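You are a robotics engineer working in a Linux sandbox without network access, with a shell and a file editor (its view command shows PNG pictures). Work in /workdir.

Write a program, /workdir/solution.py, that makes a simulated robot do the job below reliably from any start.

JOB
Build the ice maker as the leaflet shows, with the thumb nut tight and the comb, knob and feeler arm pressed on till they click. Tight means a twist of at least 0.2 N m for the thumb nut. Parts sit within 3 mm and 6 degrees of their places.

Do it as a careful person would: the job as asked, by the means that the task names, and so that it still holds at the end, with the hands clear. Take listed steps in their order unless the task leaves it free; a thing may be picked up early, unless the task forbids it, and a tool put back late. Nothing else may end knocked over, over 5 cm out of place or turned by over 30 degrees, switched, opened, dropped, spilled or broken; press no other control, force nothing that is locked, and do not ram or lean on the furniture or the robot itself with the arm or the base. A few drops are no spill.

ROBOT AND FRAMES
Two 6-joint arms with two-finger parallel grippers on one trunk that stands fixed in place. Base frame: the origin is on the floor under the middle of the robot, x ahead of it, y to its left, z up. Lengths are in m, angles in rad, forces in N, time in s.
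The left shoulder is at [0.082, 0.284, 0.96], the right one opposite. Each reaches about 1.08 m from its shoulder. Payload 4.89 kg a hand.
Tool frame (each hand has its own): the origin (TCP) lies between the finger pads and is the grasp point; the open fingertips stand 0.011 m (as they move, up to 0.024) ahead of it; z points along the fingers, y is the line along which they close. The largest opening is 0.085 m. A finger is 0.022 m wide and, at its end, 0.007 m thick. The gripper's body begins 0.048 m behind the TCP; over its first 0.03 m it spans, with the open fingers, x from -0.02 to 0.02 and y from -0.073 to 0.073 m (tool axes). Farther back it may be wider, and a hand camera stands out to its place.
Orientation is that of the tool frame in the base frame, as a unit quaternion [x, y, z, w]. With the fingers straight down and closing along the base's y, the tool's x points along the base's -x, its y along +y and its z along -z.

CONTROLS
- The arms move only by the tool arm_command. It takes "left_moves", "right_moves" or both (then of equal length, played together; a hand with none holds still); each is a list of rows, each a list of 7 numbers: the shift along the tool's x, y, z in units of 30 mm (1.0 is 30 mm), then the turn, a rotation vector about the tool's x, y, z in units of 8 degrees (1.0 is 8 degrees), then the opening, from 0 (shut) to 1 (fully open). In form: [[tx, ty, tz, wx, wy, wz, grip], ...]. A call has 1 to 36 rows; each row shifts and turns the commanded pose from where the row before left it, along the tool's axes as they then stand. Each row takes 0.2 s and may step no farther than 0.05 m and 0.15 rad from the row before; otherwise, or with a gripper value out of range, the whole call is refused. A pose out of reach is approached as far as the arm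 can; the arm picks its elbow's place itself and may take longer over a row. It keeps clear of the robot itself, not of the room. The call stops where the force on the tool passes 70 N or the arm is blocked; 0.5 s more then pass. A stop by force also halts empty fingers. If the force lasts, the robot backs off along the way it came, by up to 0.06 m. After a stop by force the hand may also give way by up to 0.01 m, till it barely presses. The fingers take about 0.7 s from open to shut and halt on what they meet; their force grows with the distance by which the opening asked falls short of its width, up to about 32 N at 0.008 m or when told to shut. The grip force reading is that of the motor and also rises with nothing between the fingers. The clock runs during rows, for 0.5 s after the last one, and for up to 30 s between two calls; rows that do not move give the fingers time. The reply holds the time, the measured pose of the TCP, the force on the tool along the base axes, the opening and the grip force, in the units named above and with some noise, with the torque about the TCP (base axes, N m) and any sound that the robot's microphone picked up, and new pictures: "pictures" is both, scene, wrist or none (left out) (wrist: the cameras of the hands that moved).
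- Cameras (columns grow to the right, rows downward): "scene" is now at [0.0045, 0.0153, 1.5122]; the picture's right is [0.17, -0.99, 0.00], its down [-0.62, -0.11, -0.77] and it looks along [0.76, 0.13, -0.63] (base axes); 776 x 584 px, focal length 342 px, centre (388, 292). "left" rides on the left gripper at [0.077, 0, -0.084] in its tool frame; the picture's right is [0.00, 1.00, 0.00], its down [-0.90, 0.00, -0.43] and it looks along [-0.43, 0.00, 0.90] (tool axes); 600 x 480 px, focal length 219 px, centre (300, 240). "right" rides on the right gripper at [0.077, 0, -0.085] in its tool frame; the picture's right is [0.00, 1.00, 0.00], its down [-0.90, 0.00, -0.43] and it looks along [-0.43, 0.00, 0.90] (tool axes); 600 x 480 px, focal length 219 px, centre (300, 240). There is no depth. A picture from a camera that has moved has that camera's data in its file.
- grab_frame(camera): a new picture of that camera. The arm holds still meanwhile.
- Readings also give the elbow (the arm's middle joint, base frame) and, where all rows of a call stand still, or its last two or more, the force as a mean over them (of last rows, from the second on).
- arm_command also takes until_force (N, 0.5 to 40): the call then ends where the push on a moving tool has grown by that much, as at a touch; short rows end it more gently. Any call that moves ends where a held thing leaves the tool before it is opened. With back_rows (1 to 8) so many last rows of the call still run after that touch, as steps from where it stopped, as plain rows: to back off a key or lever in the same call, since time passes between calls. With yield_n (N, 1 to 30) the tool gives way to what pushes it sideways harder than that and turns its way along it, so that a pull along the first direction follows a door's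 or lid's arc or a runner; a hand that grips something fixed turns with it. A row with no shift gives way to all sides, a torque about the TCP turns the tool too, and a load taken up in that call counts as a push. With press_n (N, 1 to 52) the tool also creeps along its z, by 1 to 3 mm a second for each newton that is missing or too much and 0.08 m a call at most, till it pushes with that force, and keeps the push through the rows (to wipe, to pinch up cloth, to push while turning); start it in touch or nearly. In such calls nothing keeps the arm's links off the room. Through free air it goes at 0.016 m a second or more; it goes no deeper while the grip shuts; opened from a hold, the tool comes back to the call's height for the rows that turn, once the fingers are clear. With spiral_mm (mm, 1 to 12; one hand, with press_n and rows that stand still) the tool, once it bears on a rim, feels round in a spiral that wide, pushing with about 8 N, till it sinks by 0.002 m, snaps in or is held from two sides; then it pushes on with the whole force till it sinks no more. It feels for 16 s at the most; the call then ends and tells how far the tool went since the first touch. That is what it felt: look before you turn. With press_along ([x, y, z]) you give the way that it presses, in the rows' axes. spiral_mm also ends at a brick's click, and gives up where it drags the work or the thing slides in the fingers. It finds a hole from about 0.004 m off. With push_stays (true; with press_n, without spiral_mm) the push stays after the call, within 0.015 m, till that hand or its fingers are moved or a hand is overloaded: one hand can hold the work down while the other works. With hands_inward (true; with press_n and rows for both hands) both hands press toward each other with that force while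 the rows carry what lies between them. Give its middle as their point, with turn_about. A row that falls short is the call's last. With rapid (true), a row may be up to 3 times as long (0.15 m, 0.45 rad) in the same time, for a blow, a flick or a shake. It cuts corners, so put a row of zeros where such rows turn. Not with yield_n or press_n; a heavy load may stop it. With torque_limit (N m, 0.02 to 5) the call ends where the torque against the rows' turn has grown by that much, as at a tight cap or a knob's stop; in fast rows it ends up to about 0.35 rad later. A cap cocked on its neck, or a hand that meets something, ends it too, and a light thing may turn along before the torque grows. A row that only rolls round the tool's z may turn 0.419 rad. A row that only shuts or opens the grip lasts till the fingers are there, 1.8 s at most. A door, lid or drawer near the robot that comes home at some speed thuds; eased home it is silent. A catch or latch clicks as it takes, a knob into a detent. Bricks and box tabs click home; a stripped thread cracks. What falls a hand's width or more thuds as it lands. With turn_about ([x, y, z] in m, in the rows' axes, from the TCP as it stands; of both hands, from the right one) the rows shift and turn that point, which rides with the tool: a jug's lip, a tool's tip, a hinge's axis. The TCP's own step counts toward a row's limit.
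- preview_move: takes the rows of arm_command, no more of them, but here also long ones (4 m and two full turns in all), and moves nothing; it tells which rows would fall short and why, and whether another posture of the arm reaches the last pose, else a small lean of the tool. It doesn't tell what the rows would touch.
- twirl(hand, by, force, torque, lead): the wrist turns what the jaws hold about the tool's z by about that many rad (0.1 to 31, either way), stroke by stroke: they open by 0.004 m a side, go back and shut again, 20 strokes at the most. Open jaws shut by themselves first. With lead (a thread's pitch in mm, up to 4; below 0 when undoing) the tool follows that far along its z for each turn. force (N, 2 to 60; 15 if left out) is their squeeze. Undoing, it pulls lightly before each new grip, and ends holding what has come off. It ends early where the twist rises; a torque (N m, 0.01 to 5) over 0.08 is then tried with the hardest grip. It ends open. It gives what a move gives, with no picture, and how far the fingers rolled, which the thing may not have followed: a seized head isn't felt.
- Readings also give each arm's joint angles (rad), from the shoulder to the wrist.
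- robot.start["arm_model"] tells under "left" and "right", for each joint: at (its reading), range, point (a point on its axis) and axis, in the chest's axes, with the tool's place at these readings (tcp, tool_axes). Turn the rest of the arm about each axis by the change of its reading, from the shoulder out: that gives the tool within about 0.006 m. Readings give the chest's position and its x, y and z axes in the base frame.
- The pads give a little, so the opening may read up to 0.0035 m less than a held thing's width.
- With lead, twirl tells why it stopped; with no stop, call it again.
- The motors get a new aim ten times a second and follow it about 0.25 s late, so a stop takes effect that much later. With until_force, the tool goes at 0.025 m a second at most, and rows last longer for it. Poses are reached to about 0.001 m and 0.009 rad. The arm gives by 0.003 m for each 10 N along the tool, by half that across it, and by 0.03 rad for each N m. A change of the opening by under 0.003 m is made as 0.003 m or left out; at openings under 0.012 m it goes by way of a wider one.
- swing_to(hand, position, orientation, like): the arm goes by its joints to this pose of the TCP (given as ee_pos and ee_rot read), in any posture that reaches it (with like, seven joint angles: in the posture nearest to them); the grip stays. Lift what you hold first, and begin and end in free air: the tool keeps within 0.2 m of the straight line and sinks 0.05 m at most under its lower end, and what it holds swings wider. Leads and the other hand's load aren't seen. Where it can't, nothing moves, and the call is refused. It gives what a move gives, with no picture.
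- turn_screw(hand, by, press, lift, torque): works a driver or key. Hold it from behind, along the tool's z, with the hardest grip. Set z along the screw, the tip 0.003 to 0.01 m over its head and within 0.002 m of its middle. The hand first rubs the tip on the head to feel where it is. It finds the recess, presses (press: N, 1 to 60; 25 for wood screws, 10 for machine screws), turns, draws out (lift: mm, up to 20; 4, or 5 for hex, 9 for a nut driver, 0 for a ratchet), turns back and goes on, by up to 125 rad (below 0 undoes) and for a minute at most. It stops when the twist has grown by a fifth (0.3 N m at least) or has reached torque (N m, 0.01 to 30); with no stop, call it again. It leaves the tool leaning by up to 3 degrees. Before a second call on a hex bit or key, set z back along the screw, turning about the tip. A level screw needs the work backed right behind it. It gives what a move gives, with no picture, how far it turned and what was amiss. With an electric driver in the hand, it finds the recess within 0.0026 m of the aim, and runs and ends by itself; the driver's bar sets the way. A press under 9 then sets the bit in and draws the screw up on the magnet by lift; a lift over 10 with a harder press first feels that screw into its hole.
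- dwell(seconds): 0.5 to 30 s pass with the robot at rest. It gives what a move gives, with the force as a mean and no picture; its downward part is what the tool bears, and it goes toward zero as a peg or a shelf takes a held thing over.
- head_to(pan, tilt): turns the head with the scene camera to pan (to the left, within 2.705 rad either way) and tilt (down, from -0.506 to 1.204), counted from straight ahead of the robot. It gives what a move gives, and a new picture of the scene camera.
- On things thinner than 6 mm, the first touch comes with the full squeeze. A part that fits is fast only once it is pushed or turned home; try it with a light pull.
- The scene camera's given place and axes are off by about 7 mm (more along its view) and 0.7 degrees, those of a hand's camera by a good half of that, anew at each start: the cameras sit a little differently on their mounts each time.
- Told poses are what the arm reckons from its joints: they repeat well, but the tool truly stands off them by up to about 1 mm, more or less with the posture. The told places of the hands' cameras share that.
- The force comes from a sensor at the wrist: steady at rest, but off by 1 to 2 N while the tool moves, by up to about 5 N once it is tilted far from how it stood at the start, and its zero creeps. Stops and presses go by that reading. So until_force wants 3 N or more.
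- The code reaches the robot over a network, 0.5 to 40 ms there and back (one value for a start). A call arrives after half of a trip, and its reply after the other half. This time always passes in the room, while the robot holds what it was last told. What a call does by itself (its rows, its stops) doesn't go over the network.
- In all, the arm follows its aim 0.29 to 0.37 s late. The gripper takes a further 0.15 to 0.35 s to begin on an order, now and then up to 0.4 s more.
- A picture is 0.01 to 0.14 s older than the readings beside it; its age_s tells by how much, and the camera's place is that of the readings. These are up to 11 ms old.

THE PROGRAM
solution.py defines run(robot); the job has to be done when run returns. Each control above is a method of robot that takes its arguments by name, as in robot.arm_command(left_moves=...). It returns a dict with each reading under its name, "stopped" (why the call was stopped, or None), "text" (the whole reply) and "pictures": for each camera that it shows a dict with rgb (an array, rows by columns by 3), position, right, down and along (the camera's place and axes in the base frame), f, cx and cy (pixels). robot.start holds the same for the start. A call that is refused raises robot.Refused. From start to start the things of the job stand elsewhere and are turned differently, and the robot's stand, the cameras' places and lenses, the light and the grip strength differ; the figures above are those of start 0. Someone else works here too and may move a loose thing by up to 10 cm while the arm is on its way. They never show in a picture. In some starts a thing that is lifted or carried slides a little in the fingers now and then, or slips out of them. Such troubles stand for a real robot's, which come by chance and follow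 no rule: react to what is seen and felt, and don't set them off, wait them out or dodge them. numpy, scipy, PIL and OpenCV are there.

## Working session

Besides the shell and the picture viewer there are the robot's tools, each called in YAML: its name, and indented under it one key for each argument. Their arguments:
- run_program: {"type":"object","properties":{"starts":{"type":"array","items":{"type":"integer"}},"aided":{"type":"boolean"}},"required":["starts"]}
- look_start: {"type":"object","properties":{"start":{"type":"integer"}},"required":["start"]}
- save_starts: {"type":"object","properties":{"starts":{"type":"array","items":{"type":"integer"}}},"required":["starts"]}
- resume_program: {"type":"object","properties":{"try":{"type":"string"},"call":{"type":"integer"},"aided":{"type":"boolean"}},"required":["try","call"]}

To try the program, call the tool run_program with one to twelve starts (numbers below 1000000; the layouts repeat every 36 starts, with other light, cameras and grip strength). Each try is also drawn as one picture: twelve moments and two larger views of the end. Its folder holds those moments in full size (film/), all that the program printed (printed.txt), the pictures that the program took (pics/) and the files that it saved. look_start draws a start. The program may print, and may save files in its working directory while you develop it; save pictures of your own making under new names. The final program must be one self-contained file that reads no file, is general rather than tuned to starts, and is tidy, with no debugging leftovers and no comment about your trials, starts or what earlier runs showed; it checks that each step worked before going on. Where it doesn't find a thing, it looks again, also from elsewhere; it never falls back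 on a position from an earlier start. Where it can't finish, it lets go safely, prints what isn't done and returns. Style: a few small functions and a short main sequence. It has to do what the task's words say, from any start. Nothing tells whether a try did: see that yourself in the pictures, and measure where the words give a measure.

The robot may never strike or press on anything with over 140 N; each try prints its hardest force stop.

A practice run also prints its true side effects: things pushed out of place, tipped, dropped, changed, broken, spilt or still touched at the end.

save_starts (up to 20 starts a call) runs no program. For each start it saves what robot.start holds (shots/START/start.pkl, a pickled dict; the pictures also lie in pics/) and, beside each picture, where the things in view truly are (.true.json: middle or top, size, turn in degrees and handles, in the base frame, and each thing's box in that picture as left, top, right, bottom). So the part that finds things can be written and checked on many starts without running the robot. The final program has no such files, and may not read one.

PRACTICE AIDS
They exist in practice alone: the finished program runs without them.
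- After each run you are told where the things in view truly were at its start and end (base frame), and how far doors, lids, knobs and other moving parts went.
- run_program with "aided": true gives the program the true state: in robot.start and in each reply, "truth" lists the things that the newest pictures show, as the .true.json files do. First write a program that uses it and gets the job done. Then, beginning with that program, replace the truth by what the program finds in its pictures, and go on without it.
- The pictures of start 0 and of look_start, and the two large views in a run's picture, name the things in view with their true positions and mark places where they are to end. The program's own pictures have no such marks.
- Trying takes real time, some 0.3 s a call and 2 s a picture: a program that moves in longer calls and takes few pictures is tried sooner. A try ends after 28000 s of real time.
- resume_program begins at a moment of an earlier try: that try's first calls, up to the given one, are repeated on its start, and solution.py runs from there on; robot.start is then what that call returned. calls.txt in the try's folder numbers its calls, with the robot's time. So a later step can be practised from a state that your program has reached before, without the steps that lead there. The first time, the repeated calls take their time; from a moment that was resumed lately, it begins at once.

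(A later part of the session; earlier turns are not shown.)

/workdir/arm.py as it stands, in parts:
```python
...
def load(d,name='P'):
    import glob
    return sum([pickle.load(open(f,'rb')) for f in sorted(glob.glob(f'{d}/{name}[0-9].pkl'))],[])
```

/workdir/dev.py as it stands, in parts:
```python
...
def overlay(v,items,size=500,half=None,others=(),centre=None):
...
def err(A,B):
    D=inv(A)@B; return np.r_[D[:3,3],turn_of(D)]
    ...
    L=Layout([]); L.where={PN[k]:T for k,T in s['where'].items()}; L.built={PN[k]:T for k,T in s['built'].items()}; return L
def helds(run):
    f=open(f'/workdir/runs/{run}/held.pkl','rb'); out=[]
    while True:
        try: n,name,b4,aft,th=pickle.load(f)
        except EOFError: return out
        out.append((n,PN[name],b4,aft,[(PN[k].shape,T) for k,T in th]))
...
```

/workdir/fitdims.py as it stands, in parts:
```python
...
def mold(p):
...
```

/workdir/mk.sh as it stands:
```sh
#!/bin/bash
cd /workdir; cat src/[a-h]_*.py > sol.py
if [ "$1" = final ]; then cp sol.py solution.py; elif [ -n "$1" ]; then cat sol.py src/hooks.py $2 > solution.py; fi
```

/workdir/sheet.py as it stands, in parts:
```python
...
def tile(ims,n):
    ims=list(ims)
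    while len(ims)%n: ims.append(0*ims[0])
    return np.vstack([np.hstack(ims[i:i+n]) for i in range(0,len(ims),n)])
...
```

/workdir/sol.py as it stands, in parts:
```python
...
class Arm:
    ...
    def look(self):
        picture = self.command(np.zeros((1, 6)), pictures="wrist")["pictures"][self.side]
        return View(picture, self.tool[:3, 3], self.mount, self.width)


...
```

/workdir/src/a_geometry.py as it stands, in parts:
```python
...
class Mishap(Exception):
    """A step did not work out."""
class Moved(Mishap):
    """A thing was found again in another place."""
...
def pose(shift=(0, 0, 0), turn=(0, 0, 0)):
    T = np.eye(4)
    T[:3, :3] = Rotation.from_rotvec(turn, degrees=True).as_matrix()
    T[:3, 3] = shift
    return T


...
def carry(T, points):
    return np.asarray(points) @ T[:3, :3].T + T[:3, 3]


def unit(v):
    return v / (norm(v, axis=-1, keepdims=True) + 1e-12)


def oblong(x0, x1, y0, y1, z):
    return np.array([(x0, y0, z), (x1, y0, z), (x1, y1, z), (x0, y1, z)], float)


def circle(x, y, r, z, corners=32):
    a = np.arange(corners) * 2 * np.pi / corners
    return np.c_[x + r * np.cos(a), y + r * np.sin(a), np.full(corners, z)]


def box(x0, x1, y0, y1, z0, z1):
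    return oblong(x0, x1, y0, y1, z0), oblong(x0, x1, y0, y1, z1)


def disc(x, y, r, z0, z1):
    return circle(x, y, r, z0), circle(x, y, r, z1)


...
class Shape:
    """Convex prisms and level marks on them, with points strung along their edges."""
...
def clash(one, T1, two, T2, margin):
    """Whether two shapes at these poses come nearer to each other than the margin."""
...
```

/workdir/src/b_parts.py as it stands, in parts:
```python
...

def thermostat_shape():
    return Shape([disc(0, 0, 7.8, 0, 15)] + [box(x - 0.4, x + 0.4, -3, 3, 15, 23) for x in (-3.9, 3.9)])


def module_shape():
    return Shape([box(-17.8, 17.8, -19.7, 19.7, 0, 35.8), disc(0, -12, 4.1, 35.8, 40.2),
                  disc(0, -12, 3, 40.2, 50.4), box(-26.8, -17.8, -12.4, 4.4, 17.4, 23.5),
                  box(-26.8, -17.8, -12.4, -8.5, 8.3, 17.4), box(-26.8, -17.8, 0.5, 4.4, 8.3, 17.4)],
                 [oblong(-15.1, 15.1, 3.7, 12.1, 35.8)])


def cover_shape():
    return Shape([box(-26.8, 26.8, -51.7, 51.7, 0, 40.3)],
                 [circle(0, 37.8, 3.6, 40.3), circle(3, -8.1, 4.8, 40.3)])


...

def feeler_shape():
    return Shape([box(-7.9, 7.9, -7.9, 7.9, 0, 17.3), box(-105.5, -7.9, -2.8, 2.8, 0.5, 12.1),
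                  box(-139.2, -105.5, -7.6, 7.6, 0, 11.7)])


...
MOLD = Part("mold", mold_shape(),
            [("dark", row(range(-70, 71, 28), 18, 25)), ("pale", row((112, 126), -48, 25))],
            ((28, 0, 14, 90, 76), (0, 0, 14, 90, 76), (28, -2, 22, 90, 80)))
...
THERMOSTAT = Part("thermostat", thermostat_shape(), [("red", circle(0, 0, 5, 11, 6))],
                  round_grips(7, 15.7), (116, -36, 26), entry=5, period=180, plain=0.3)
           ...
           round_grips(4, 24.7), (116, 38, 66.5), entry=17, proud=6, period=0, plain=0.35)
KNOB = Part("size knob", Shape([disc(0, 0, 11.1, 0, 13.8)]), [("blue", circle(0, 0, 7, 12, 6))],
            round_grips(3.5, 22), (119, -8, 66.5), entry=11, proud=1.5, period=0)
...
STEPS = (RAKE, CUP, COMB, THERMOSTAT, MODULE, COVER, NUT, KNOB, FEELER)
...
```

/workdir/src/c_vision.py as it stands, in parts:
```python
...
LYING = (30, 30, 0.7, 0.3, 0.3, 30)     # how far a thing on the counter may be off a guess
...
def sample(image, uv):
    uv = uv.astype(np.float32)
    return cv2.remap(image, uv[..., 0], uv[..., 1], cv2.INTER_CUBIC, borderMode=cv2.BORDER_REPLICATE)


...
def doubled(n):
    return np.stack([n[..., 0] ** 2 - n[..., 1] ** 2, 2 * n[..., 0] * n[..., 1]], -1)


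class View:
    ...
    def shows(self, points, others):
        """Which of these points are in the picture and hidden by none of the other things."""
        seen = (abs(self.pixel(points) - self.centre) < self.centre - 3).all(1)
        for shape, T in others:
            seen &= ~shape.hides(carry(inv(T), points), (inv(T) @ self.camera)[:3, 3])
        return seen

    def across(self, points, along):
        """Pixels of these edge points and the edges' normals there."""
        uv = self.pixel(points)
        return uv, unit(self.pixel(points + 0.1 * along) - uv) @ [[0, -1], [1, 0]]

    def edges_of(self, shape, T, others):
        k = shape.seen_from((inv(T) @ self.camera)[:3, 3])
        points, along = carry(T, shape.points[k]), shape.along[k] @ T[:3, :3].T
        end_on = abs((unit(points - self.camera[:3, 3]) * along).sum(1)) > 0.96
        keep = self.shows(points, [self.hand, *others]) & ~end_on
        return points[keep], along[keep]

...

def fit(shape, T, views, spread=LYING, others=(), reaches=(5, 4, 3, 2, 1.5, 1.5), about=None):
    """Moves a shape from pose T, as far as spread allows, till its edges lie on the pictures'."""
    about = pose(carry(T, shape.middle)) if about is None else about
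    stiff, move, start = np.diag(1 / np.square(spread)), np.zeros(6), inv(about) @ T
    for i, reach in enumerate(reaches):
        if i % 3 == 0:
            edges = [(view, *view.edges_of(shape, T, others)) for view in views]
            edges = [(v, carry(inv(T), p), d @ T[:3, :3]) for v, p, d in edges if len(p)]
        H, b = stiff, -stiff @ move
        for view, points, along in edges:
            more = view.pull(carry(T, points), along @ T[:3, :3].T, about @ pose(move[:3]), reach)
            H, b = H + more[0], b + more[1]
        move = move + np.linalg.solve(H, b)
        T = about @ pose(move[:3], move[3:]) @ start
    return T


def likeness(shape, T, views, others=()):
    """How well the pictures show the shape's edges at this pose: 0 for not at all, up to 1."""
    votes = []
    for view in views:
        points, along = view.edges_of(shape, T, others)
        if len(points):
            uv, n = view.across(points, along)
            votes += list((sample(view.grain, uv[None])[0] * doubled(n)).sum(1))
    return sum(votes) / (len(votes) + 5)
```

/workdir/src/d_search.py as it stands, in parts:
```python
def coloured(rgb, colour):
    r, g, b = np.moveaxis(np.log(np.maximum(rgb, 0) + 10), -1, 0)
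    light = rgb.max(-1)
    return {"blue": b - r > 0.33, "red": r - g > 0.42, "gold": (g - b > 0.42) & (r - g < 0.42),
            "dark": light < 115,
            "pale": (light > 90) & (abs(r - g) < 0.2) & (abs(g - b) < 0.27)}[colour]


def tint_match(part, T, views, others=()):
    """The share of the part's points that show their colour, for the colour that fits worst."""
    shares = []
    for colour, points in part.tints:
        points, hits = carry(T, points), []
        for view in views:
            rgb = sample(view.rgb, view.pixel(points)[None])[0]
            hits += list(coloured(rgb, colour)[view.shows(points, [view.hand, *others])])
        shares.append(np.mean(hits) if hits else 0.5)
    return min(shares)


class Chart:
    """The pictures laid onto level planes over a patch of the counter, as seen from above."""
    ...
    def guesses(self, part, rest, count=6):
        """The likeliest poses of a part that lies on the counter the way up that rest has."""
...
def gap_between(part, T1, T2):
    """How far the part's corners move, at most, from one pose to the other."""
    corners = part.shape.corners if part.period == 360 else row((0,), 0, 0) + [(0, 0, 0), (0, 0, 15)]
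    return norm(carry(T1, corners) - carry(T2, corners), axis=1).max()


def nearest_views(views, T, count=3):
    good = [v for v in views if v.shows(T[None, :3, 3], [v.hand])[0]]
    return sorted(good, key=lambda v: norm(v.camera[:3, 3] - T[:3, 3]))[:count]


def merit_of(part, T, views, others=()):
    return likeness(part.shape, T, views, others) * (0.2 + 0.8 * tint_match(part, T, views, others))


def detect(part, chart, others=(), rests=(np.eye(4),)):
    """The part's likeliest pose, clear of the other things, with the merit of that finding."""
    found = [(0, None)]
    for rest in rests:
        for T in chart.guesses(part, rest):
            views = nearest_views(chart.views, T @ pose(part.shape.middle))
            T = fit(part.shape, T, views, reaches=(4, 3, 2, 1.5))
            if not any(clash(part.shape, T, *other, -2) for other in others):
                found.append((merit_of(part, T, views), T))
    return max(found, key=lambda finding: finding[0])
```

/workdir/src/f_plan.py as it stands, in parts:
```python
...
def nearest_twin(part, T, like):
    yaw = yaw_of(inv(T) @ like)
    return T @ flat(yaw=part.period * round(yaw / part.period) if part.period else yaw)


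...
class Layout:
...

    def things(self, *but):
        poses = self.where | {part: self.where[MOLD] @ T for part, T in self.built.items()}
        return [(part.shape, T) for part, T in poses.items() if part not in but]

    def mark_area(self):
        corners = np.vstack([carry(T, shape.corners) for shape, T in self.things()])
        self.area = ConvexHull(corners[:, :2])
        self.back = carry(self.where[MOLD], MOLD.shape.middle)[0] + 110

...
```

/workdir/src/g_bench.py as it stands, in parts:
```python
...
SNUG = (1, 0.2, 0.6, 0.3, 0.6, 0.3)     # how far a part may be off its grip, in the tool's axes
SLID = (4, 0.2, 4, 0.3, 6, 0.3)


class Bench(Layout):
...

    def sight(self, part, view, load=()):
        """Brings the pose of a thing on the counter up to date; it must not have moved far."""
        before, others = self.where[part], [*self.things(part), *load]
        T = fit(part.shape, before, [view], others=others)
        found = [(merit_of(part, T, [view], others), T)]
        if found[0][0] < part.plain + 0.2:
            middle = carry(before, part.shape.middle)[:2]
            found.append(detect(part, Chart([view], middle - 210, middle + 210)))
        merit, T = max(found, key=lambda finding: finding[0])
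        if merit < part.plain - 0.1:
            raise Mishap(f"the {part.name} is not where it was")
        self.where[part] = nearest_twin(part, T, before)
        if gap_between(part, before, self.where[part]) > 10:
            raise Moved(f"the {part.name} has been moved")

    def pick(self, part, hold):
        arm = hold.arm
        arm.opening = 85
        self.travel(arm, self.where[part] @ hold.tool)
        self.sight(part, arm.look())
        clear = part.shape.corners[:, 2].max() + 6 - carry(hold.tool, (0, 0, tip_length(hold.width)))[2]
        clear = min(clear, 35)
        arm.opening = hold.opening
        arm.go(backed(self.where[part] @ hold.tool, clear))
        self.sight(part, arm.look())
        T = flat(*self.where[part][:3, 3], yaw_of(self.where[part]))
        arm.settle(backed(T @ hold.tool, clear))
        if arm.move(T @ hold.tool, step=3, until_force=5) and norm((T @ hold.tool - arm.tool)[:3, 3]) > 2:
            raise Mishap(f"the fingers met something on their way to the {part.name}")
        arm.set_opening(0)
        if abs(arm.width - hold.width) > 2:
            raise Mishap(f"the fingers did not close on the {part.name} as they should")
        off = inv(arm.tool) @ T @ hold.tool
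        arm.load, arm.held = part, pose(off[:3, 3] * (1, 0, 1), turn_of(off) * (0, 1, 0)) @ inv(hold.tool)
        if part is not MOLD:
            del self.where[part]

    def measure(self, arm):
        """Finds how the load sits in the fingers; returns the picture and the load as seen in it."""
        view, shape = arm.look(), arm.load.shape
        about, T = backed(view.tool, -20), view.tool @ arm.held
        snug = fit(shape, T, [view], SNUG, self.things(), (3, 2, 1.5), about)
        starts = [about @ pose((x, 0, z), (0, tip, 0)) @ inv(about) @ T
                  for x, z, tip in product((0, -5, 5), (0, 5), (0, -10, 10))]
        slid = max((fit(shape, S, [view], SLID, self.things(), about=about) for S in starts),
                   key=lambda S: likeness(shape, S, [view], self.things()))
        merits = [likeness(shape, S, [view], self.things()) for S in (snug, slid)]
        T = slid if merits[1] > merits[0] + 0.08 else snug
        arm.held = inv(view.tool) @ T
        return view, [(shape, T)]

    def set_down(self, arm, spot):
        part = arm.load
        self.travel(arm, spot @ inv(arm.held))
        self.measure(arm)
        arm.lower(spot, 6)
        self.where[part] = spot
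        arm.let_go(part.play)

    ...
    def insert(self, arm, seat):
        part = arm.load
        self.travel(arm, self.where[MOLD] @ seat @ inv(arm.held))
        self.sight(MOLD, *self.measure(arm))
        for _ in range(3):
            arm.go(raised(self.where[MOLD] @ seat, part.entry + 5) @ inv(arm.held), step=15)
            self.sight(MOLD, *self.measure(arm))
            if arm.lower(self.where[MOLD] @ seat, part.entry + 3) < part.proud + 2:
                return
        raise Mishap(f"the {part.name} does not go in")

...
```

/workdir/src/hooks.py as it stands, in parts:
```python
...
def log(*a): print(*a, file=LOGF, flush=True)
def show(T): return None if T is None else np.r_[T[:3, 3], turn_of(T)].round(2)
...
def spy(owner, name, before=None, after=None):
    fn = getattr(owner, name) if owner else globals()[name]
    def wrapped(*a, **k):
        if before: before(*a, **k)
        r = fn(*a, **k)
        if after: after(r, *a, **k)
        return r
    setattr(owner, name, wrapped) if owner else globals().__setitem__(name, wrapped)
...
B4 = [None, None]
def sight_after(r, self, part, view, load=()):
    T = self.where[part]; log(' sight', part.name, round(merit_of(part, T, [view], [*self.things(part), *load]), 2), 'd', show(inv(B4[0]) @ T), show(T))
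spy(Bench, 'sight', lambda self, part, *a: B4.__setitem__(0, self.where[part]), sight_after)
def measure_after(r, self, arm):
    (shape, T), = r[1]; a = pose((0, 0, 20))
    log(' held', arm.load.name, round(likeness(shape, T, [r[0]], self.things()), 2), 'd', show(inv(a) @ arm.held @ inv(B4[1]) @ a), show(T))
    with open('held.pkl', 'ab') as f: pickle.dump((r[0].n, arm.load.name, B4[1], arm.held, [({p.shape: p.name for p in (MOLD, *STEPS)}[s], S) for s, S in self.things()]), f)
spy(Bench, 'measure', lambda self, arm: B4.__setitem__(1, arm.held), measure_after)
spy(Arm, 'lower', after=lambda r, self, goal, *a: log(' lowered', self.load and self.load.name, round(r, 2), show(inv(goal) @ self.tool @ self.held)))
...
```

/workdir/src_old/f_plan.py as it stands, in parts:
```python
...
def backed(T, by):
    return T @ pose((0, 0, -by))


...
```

View /workdir/v/a.png

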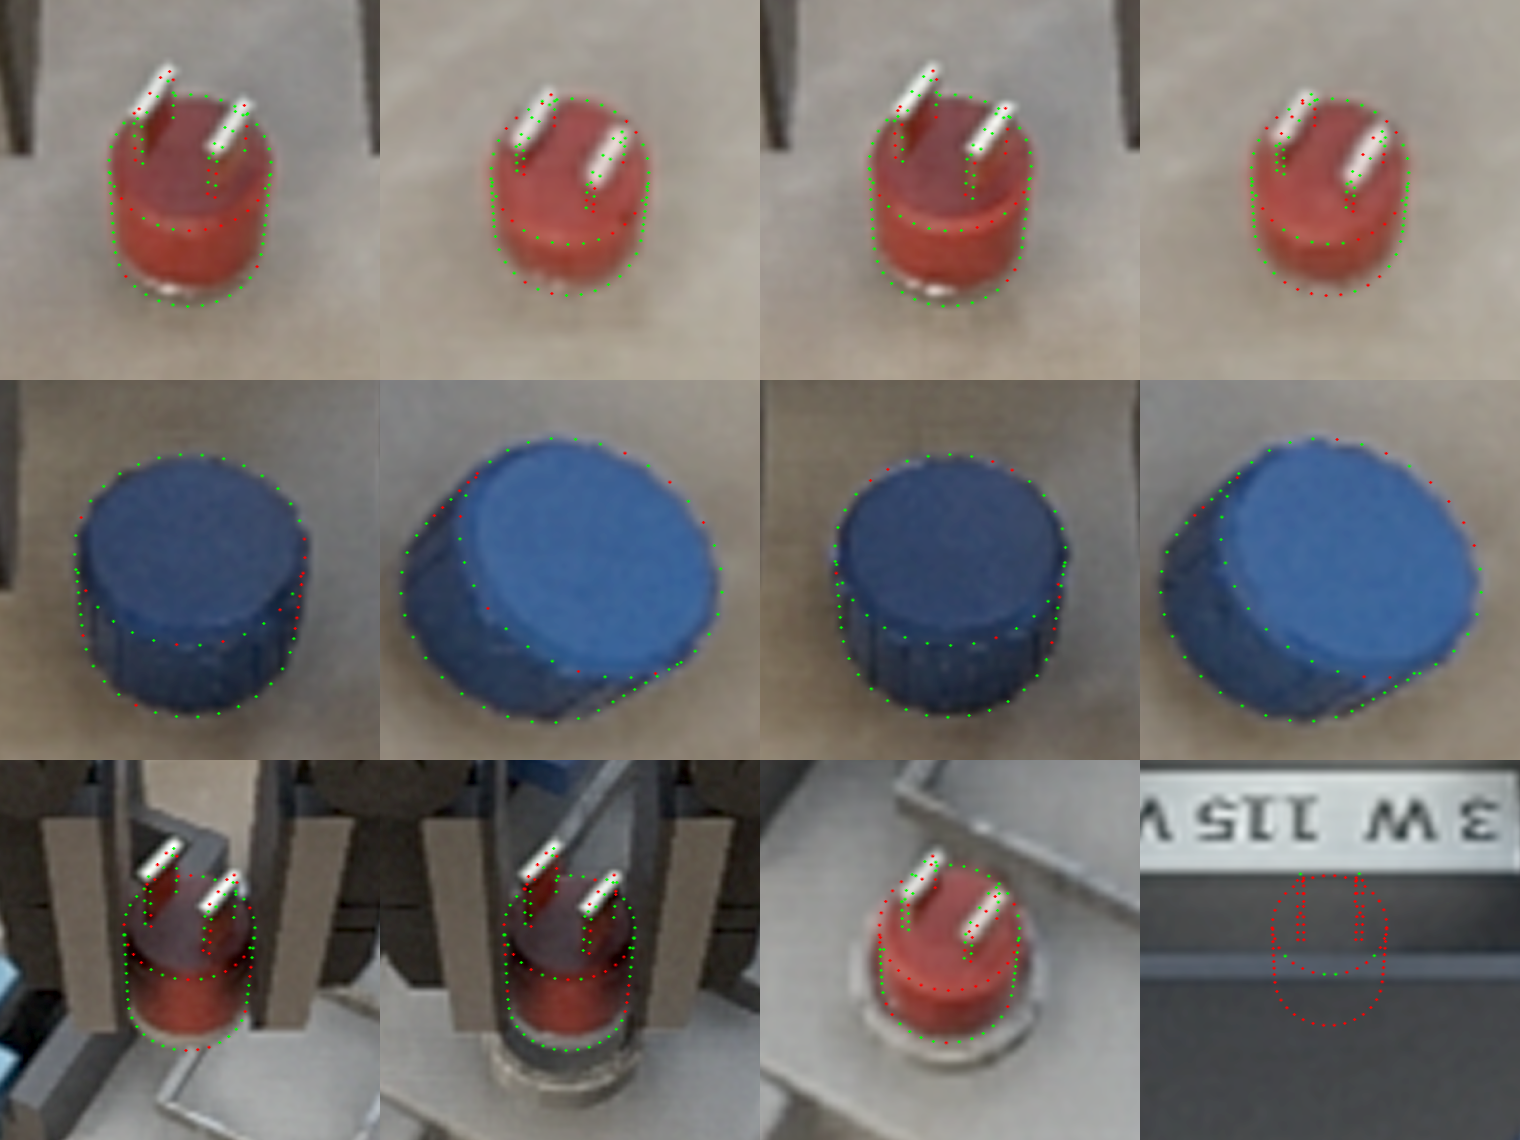

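```bash
cd /workdir && cat > ed.py <<'E'
def sub(fn,a,b):
    fn='/workdir/src/'+fn; s=open(fn).read(); assert s.count(a)==1,(fn,a,s.count(a)); open(fn,'w').write(s.replace(a,b))
def cut(fn,a,b,new):
    fn='/workdir/src/'+fn; s=open(fn).read(); i=s.index(a); j=s.index(b,i) if b else len(s); open(fn,'w').write(s[:i]+new+s[j:])
E
python - <<'E'
from ed import *
cut('b_parts.py','def thermostat_shape','def module_shape','''def thermostat_shape():
    return Shape([disc(0, 0, 7.9, 0, 14.6), (circle(0, 0, 7.9, 14.6), circle(0, 0, 6.9, 16))],
                 [circle(0, 0, 7.9, 2.6)] + [oblong(x - 0.8, x + 0.8, -3.1, 3.1, 23.5) for x in (-3.9, 3.9)],
                 gap=1.3)


''')
sub('b_parts.py','def feeler_shape','''def knob_shape():
    return Shape([disc(0, 0, 10.9, 0, 13.6), (circle(0, 0, 10.9, 13.6), circle(0, 0, 9.9, 15))])


def feeler_shape''')
sub('b_parts.py','Shape([disc(0, 0, 11.1, 0, 13.8)])','knob_shape()')
sub('b_parts.py','box(-26.8, 26.8, -51.7, 51.7, 0, 40.3)','box(-27, 27, -52, 52, 0, 40.3)')
cut('c_vision.py','def likeness',None,'''def likeness(shape, T, views, others=(), moves=np.eye(4)[None]):
    """How well the pictures show the shape's edges, from 0 up to 1, after each of these moves."""
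    total, count = np.zeros(len(moves)), 5
    for view in views:
        points, along = view.edges_of(shape, T, others)
        if len(points):
            uv, n = view.across(points @ moves[:, :3, :3].transpose(0, 2, 1) + moves[:, None, :3, 3], along)
            total, count = total + (sample(view.grain, uv) * doubled(n)).sum((1, 2)), count + len(points)
    return total.squeeze() / count


def grid_of_moves(x=(0,), y=(0,), z=(0,), tip=(0,)):
    return np.array([pose(shift, (0, turn, 0)) for *shift, turn in product(x, y, z, tip)])


NUDGES = grid_of_moves(x=range(-5, 6), y=range(-5, 6))


def refine(shape, T, views, others=(), moves=NUDGES, spread=LYING, about=None):
    """Tries all these moves, so as not to take one edge for another, and fits the best."""
    about = pose(carry(T, shape.middle)) if about is None else about
    moves = about @ moves @ inv(about)
    move = moves[likeness(shape, T, views, others, moves).argmax()]
    return fit(shape, move @ T, views, spread, others, (3, 2, 2, 1.5, 1.5), about)
''')
sub('c_vision.py','def fit(shape, T, views, spread=LYING, others=(), reaches=(5, 4, 3, 2, 1.5, 1.5), about=None):','def fit(shape, T, views, spread=LYING, others=(), reaches=(3, 2, 2, 1.5, 1.5), about=None):')
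sub('c_vision.py','return fit(shape, move @ T, views, spread, others, (3, 2, 2, 1.5, 1.5), about)','return fit(shape, move @ T, views, spread, others, about=about)')
sub('d_search.py','''            hits += list(coloured(rgb, colour)[view.shows(points, [view.hand, *others])])
        shares.append(np.mean(hits) if hits else 0.5)''','''            outside = points + 8 * unit(view.camera[:3, 3] - points)
            hits += list(coloured(rgb, colour)[view.shows(outside, [view.hand, (part.shape, T), *others])])
        shares.append(np.mean(hits) if hits else 0.8)''')
cut('d_search.py','def detect(',None,'''def detect(part, chart, around, rests=(np.eye(4),)):
    """The part's likeliest pose, with its merit; around(part, T) gives the other things."""
    found = [(0, None)]
    for rest in rests:
        for T in chart.guesses(part, rest):
            views, others = nearest_views(chart.views, T @ pose(part.shape.middle)), around(part, T)
            if views and (part is MOLD or not any(clash(part.shape, T, *other, -3) for other in others)):
                T = refine(part.shape, fit(part.shape, T, views, others=others), views, others)
                found.append((merit_of(part, T, views, others), T))
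    return max(found, key=lambda finding: finding[0])
''')
cut('f_plan.py','    def things(','    def mark_area','''    def around(self, part=None, T=None):
        """The other things, given this pose of one of them; what is built goes with the mold."""
        poses = self.where | ({} if T is None else {part: T})
        poses |= {other: poses[MOLD] @ seat for other, seat in self.built.items()}
        poses |= {arm.load: arm.tool @ arm.held for arm in self.arms if arm.load}
        return [(other.shape, S) for other, S in poses.items() if other is not part]

''')
import re
for f in ('f_plan.py','g_bench.py','hooks.py'):
    s=open('src/'+f).read(); open('src/'+f,'w').write(s.replace('self.things(','self.around('))
sub('g_bench.py','detect(part, chart, self.around() if MOLD in self.where else ())','detect(part, chart, self.around) if part is MOLD or MOLD in self.where else (0, None)')
cut('g_bench.py','    def sight(','    def pick(','''    def sight(self, part, view):
        """Brings the pose of a thing on the counter up to date; it must not have moved far."""
        before = self.where[part]
        T = refine(part.shape, before, [view], self.around(part))
        merit = merit_of(part, T, [view], self.around(part, T))
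        if merit < part.plain + 0.2:
            middle = carry(before, part.shape.middle)[:2]
            other = detect(part, Chart([view], middle - 210, middle + 210), self.around)
            if other[0] > max(merit + 0.1, part.plain):
                merit, T = other
        if merit < part.plain - 0.1:
            raise Mishap(f"the {part.name} is not where it was")
        self.where[part] = nearest_twin(part, T, before)
        if gap_between(part, before, self.where[part]) > 10:
            raise Moved(f"the {part.name} has been moved")

''')
cut('g_bench.py','    def measure(','    def set_down(','''    def measure(self, arm):
        """Finds how the load sits in the fingers; returns the picture that it took for that."""
        view, shape, others = arm.look(), arm.load.shape, self.around(arm.load)
        about, T = backed(view.tool, -20), view.tool @ arm.held
        snug = fit(shape, T, [view], SNUG, others, about=about)
        slid = refine(shape, T, [view], others, SLIDES, SLID, about)
        merits = [likeness(shape, S, [view], others) for S in (snug, slid)]
        arm.held = inv(view.tool) @ (slid if merits[1] > merits[0] + 0.08 else snug)
        return view

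''')
s=open('src/g_bench.py').read(); open('src/g_bench.py','w').write(s.replace('*self.measure(arm)','self.measure(arm)'))
sub('g_bench.py','SLID = (4, 0.2, 4, 0.3, 6, 0.3)\n','SLID = (4, 0.2, 4, 0.3, 3, 0.3)\nSLIDES = grid_of_moves(x=np.arange(-8, 8.1, 0.8), z=range(-4, 9), tip=range(-16, 17))\n')
sub('g_bench.py','T = fit(part.shape, goal, [view], (3, 3, 5, 5, 5, 5), self.around(part))','T = fit(part.shape, goal, [view], (3, 3, 5, 2, 2, 5), self.around(part), (5, 4, 3, 2, 1.5, 1.5))')
cut('hooks.py','def sight_after',"spy(Bench, 'sight'",'''def sight_after(r, self, part, view):
    T = self.where[part]; log(' sight', part.name, round(merit_of(part, T, [view], self.around(part)), 2), 'd', show(inv(B4[0]) @ T), show(T))
    with open('sight.pkl', 'ab') as f: pickle.dump((view.n, part.name, B4[0], T, [(NAME[s], S) for s, S in self.around(part)]), f)
NAME = {p.shape: p.name for p in (MOLD, *STEPS)}
''')
cut('hooks.py','def measure_after',"spy(Bench, 'measure'",'''def measure_after(r, self, arm):
    shape, T = arm.load.shape, r.tool @ arm.held; a = pose((0, 0, 20))
    log(' held', arm.load.name, round(likeness(shape, T, [r], self.around(arm.load)), 2), 'd', show(inv(a) @ arm.held @ inv(B4[1]) @ a), show(T))
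    with open('held.pkl', 'ab') as f: pickle.dump((r.n, arm.load.name, B4[1], arm.held, [(NAME[s], S) for s, S in self.around(arm.load)]), f)
''')
E
sed -i "s/def helds(run):/def helds(run,kind='held'):/; s#runs/{run}/held.pkl#runs/{run}/{kind}.pkl#" dev.py
./mk.sh && cat > dbg.py <<'E'
from dev import *
V=views('012_start0'); ims=[]
SL=S.SLIDES
for n,p,b4,aft,th in helds('012_start0'):
    v=V[n]; t0=time.time(); about,T=backed(v.tool,-20),v.tool@b4
    snug=fit(p.shape,T,[v],SNUG,th,about=about); slid=refine(p.shape,T,[v],th,SL,SLID,about)
    print(n,p.name,*[(round(float(likeness(p.shape,X,[v],th)),2),err(inv(T)@about,inv(X)@about)) for X in (snug,slid)],'%.1fs'%(time.time()-t0))
    if p in (KNOB,THERMOSTAT) and p not in [i[0] for i in ims]: ims.append((p,overlay(v,[(p.shape,snug)],500,half=40)))
cv2.imwrite('v/a.png',tile([i[1] for i in ims],2))
E
python dbg.py
```

```text
10 ejector rake (0.63, array([-0.26, -0.03, -0.17, -0.03,  0.92,  0.03])) (0.78, array([-0.21,  0.01, -2.42,  0.04,  0.37,  0.03])) 0.7s
11 ejector rake (0.76, array([ 0.  ,  0.02, -0.01,  0.04,  0.02, -0.04])) (0.76, array([ 0.  ,  0.02, -0.01,  0.04,  0.03, -0.04])) 0.5s
15 fill cup (0.72, array([ 0.05,  0.05, -0.35,  0.01,  0.14,  0.02])) (0.74, array([ 0.48,  0.05, -0.72, -0.01,  0.4 ,  0.03])) 0.3s
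16 fill cup (0.73, array([-0.01,  0.  , -0.02,  0.  , -0.01, -0.02])) (0.73, array([ 0.  ,  0.  , -0.04, -0.  , -0.01, -0.02])) 0.3s
20 stripper comb (0.86, array([-0.21,  0.01,  0.04, -0.17,  0.7 ,  0.16])) (0.86, array([-0.19,  0.01,  0.1 , -0.17,  1.02,  0.15])) 0.5s
21 stripper comb (0.88, array([-0.03, -0.03,  0.08,  0.02,  0.31, -0.01])) (0.88, array([-0.02, -0.03,  0.1 ,  0.02,  0.45, -0.02])) 0.7s
22 stripper comb (0.89, array([ 0.04, -0.01, -0.04, -0.07,  1.27, -0.09])) (0.89, array([ 0.06, -0.01,  0.06, -0.06,  1.92, -0.12])) 0.4s
23 stripper comb (0.89, array([ 0.02, -0.01,  0.05,  0.03,  0.39, -0.04])) (0.89, array([ 0.03, -0.01,  0.08,  0.02,  0.59, -0.05])) 0.4s
28 thermostat (0.51, array([ 0.31,  0.01,  0.05,  0.  ,  0.11, -0.01])) (0.52, array([ 0.87, -0.06,  0.78, -0.03,  6.45, -0.01])) 0.1s
29 thermostat (0.52, array([ 0.19,  0.02, -0.  ,  0.01,  0.11, -0.02])) (0.54, array([ 0.88, -0.03,  0.62, -0.02,  6.71, -0.01])) 0.1s
33 drive module (0.7, array([ 0.18, -0.04,  0.02, -0.02, -0.11, -0.  ])) (0.74, array([ 1.3 , -0.04, -1.19, -0.02, -0.75,  0.02])) 0.3s
34 drive module (0.63, array([-0.05, -0.02,  0.1 ,  0.  , -0.61,  0.04])) (0.64, array([-0.59, -0.01,  0.48,  0.03, -0.14,  0.02])) 0.4s
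38 head cover (0.88, array([ 0.02, -0.01, -0.68,  0.04,  0.12, -0.02])) (0.89, array([ 0.04, -0.01, -0.77,  0.05,  0.14, -0.02])) 0.3s
39 head cover (0.86, array([ 0.46, -0.01, -0.51,  0.04,  0.05,  0.01])) (0.87, array([ 0.48, -0.01, -0.58,  0.04,  0.06,  0.01])) 0.3s
43 thumb nut (0.84, array([ 0.11,  0.02,  0.02,  0.01, -0.23, -0.  ])) (0.86, array([-0.42,  0.01,  0.38,  0.  , -1.8 , -0.  ])) 0.1s
44 thumb nut (0.83, array([ 0.01,  0.01, -0.03,  0.01, -0.2 ,  0.  ])) (0.84, array([-0.24, -0.  ,  0.08,  0.  , -1.43,  0.  ])) 0.1s
49 size knob (0.7, array([-0.1 , -0.02, -0.24,  0.  ,  0.03, -0.  ])) (0.7, array([ 0.51, -0.  , -1.05,  0.  ,  0.72, -0.  ])) 0.1s
50 size knob (0.53, array([-0.26, -0.01,  0.1 ,  0.  ,  0.04,  0.  ])) (0.7, array([-1.09,  0.  ,  0.71, -0.  ,  8.11, -0.  ])) 0.1s
51 size knob (0.52, array([-0.28, -0.03,  0.07,  0.  ,  0.03,  0.  ])) (0.68, array([-1.1 ,  0.01,  0.86,  0.  ,  8.14, -0.  ])) 0.1s
52 size knob (0.52, array([-0.26, -0.01,  0.07,  0.01,  0.03,  0.  ])) (0.7, array([-1.07,  0.02,  0.81,  0.  ,  7.95, -0.  ])) 0.1s
```

View /workdir/v/a.png

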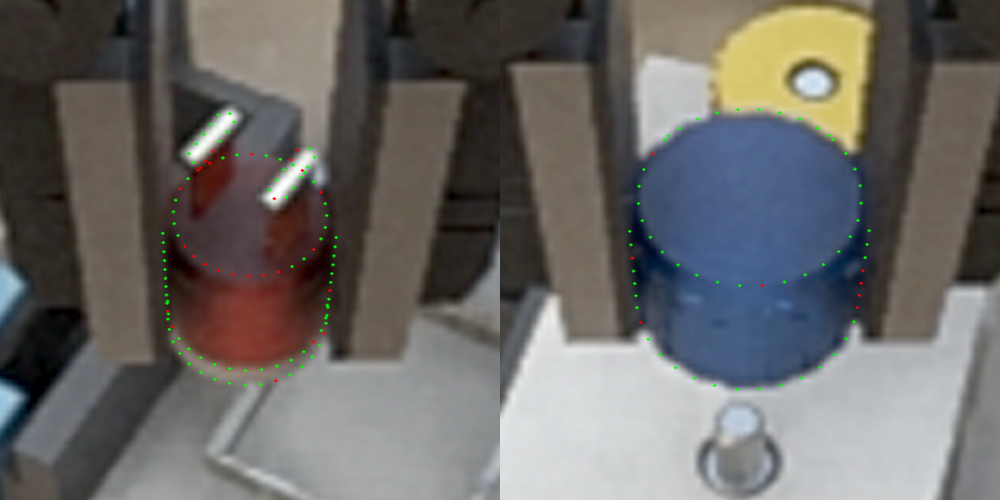

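```bash
cd /workdir && ./mk.sh dev empty.py && cat > lg <<'E'
#!/bin/bash
grep -v "^    [0-9-]" /workdir/runs/$1/log.txt | grep -v "^  view" | cut -c1-${2:-170}
E
chmod +x lg
```

```text
(no output)
```

run_program:
  starts: [2,3,4,5]
  aided: true

```text
start 2: the program ran to its end; ended at 638 s after 265 calls; force stops 0; side effects: none; picture: runs/013_start2/film.png
truly, at the start (base frame, m): ejector rake middle [0.702, 0.383, 0.9], turned 73.0 degrees; fill cup middle [0.837, 0.34, 0.908], turned -156.0 degrees; mold thermostat middle [0.847, 0.266, 0.893], turned 68.0 degrees; drive module middle [0.802, -0.127, 0.91], turned 71.0 degrees; head cover middle [0.833, -0.272, 0.905], turned -93.0 degrees; stripper comb middle [0.744, 0.253, 0.893], turned 8.0 degrees; thumb nut middle [0.885, -0.155, 0.893], turned -64.0 degrees; size knob middle [0.69, -0.039, 0.892], turned 54.0 degrees; feeler arm middle [0.688, 0.137, 0.894], turned 129.0 degrees; ice mold middle [0.824, 0.07, 0.926], turned -90.0 degrees
truly, at the end (base frame, m): ejector rake middle [0.792, 0.058, 0.934], turned -89.0 degrees; fill cup middle [0.79, 0.16, 0.928], turned -89.0 degrees; mold thermostat middle [0.757, -0.051, 0.919], turned 92.0 degrees; drive module middle [0.797, -0.049, 0.936], turned -89.0 degrees; head cover middle [0.793, -0.051, 0.931], turned -89.0 degrees; stripper comb middle [0.765, 0.065, 0.922], turned -89.0 degrees; thumb nut middle [0.831, -0.05, 0.96], turned -85.0 degrees; size knob middle [0.785, -0.054, 0.959], turned 50.0 degrees; feeler arm middle [0.725, 0.034, 0.92], turned -89.0 degrees; ice mold middle [0.781, 0.05, 0.926], turned -89.0 degrees; leaflet middle [1.074, 0.023, 1.018], turned -83.0 degrees; bread roll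 middle [0.92, 0.51, 0.908]
truly, parts that move: sandwich press switch turns from -7 (shut) to 7 (open) degrees: -7 at the start, -7 to -7 on the way, -7 at the end; relay drawer slides from 0 (shut) to 110 (open) mm: 0 at the start, 0 to 0 on the way, 0 at the end; door switch drawer slides from 0 (shut) to 110 (open) mm: 0 at the start, 0 to 0 on the way, 0 at the end; union drawer slides from 0 (shut) to 110 (open) mm: 0 at the start, 0 to 0 on the way, 0 at the end; overload drawer slides from 0 (shut) to 110 (open) mm: -0 at the start, -0 to -0 on the way, -0 at the end

start 3: the program ran to its end; ended at 486 s after 251 calls; force stops 0; side effects: im nut is still touched; picture: runs/013_start3/film.png
truly, at the start (base frame, m): ejector rake middle [0.719, 0.363, 0.9], turned -87.0 degrees; fill cup middle [0.72, 0.211, 0.908], turned -45.0 degrees; mold thermostat middle [0.88, 0.27, 0.893], turned 141.0 degrees; drive module middle [0.849, -0.172, 0.91], turned -63.0 degrees; head cover middle [0.875, -0.275, 0.905], turned -61.0 degrees; stripper comb middle [0.791, 0.441, 0.893], turned -99.0 degrees; thumb nut middle [0.874, -0.097, 0.893], turned -71.0 degrees; size knob middle [0.777, -0.157, 0.892], turned -8.0 degrees; feeler arm middle [0.778, -0.023, 0.894], turned 89.0 degrees
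truly, at the end (base frame, m): ejector rake middle [0.832, 0.005, 0.934], turned -86.0 degrees; fill cup middle [0.825, 0.107, 0.928], turned -86.0 degrees; mold thermostat middle [0.805, -0.106, 0.919], turned -87.0 degrees; drive module middle [0.845, -0.102, 0.936], turned -86.0 degrees; head cover middle [0.84, -0.103, 0.931], turned -86.0 degrees; stripper comb middle [0.806, 0.01, 0.922], turned -86.0 degrees; thumb nut middle [0.879, -0.101, 0.966], turned -87.0 degrees; size knob middle [0.777, -0.157, 0.892], turned -8.0 degrees; feeler arm middle [0.82, 0.28, 0.894], turned 59.0 degrees; ice mold middle [0.822, -0.004, 0.926], turned -86.0 degrees; leaflet middle [1.083, 0.059, 1.018], turned -87.0 degrees; snake plant middle [1.16, -0.3, 1.135], turned 90.0 degrees
truly, parts that move: sandwich press switch turns from -7 (shut) to 7 (open) degrees: -7 at the start, -7 to -7 on the way, -7 at the end; relay drawer slides from 0 (shut) to 110 (open) mm: 0 at the start, 0 to 0 on the way, 0 at the end; door switch drawer slides from 0 (shut) to 110 (open) mm: 0 at the start, 0 to 0 on the way, 0 at the end; union drawer slides from 0 (shut) to 110 (open) mm: 0 at the start, 0 to 0 on the way, 0 at the end; overload drawer slides from 0 (shut) to 110 (open) mm: -0 at the start, -0 to -0 on the way, -0 at the end; o-ring drawer slides from 0 (shut) to 110 (open) mm: 0 at the start, 0 to 0 on the way, 0 at the end
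Trouble: the fingers met something on their way to the stripper comb.
Trouble: the mold is not where it was.
Trouble: the mold is not where it was.
Gave up: the right arm did not get through (None). Not done: thumb nut, size knob, feeler arm.

start 4: the program ran to its end; ended at 723 s after 309 calls; force stops 0; side effects: none; picture: runs/013_start4/film.png
truly, at the start (base frame, m): ejector rake middle [0.667, 0.265, 0.9], turned 105.0 degrees; fill cup middle [0.894, 0.243, 0.908], turned 45.0 degrees; mold thermostat middle [0.833, 0.276, 0.893], turned 53.0 degrees; drive module middle [0.807, -0.201, 0.91], turned 128.0 degrees; head cover middle [0.839, -0.329, 0.905], turned -74.0 degrees; stripper comb middle [0.704, 0.424, 0.893], turned 13.0 degrees; thumb nut middle [0.675, -0.162, 0.893], turned 159.0 degrees; size knob middle [0.687, -0.06, 0.892], turned -59.0 degrees; feeler arm middle [0.665, 0.076, 0.894], turned -56.0 degrees
truly, at the end (base frame, m): ejector rake middle [0.805, 0.03, 0.934], turned -90.0 degrees; fill cup middle [0.805, 0.132, 0.928], turned -90.0 degrees; head cover middle [0.803, -0.08, 0.931], turned -90.0 degrees; stripper comb middle [0.778, 0.036, 0.922], turned -90.0 degrees; thumb nut middle [0.842, -0.08, 0.96], turned 141.0 degrees; size knob middle [0.796, -0.082, 0.959], turned -69.0 degrees; feeler arm middle [0.737, 0.007, 0.92], turned -90.0 degrees; ice mold middle [0.793, 0.022, 0.926], turned -90.0 degrees; leaflet middle [1.048, 0.002, 1.018], turned -91.0 degrees
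truly, parts that move: sandwich press switch turns from -7 (shut) to 7 (open) degrees: -7 at the start, -7 to -7 on the way, -7 at the end; relay drawer slides from 0 (shut) to 110 (open) mm: 0 at the start, 0 to 0 on the way, 0 at the end; door switch drawer slides from 0 (shut) to 110 (open) mm: 0 at the start, 0 to 0 on the way, 0 at the end; union drawer slides from 0 (shut) to 110 (open) mm: 0 at the start, 0 to 0 on the way, 0 at the end; overload drawer slides from 0 (shut) to 110 (open) mm: -0 at the start, -0 to -0 on the way, -0 at the end
Trouble: the fill cup has been moved.
Trouble: the mold is not where it was.

start 5: the program ran to its end; ended at 717 s after 310 calls; force stops 0; side effects: none; picture: runs/013_start5/film.png
truly, at the start (base frame, m): ejector rake middle [0.714, 0.387, 0.9], turned -97.0 degrees; fill cup middle [0.761, 0.245, 0.908], turned -93.0 degrees; mold thermostat middle [0.81, 0.335, 0.893], turned 124.0 degrees; drive module middle [0.736, -0.155, 0.91], turned -177.0 degrees; head cover middle [0.788, -0.314, 0.905], turned -69.0 degrees; stripper comb middle [0.827, 0.529, 0.893], turned -87.0 degrees; thumb nut middle [0.715, -0.055, 0.893], turned 12.0 degrees; size knob middle [0.906, -0.111, 0.892], turned 179.0 degrees; feeler arm middle [0.856, -0.167, 0.894], turned 172.0 degrees
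truly, at the end (base frame, m): ejector rake middle [0.806, 0.073, 0.934], turned -96.0 degrees; fill cup middle [0.816, 0.174, 0.928], turned -96.0 degrees; mold thermostat middle [0.758, -0.032, 0.919], turned 85.0 degrees; drive module middle [0.799, -0.035, 0.936], turned -96.0 degrees; head cover middle [0.794, -0.036, 0.931], turned -95.0 degrees; stripper comb middle [0.78, 0.082, 0.922], turned -96.0 degrees; thumb nut middle [0.832, -0.04, 0.96], turned -34.0 degrees; size knob middle [0.787, -0.038, 0.959], turned 31.0 degrees; feeler arm middle [0.736, 0.056, 0.92], turned -96.0 degrees; ice mold middle [0.794, 0.066, 0.926], turned -96.0 degrees; leaflet middle [1.065, 0.106, 1.018], turned -95.0 degrees; bread roll middle [0.92, 0.51, 0.908]
truly, parts that move: sandwich press switch turns from -7 (shut) to 7 (open) degrees: -7 at the start, -7 to -7 on the way, -7 at the end; relay drawer slides from 0 (shut) to 110 (open) mm: 0 at the start, 0 to 0 on the way, 0 at the end; door switch drawer slides from 0 (shut) to 110 (open) mm: 0 at the start, 0 to 0 on the way, 0 at the end; union drawer slides from 0 (shut) to 110 (open) mm: 0 at the start, 0 to 0 on the way, 0 at the end; overload drawer slides from 0 (shut) to 110 (open) mm: -0 at the start, -0 to -0 on the way, -0 at the end; sandwich press plate turns from 0 (shut) to 100 (open) degrees: -0 at the start, -0 to -0 on the way, -0 at the end
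Trouble: the mold has been moved.
```

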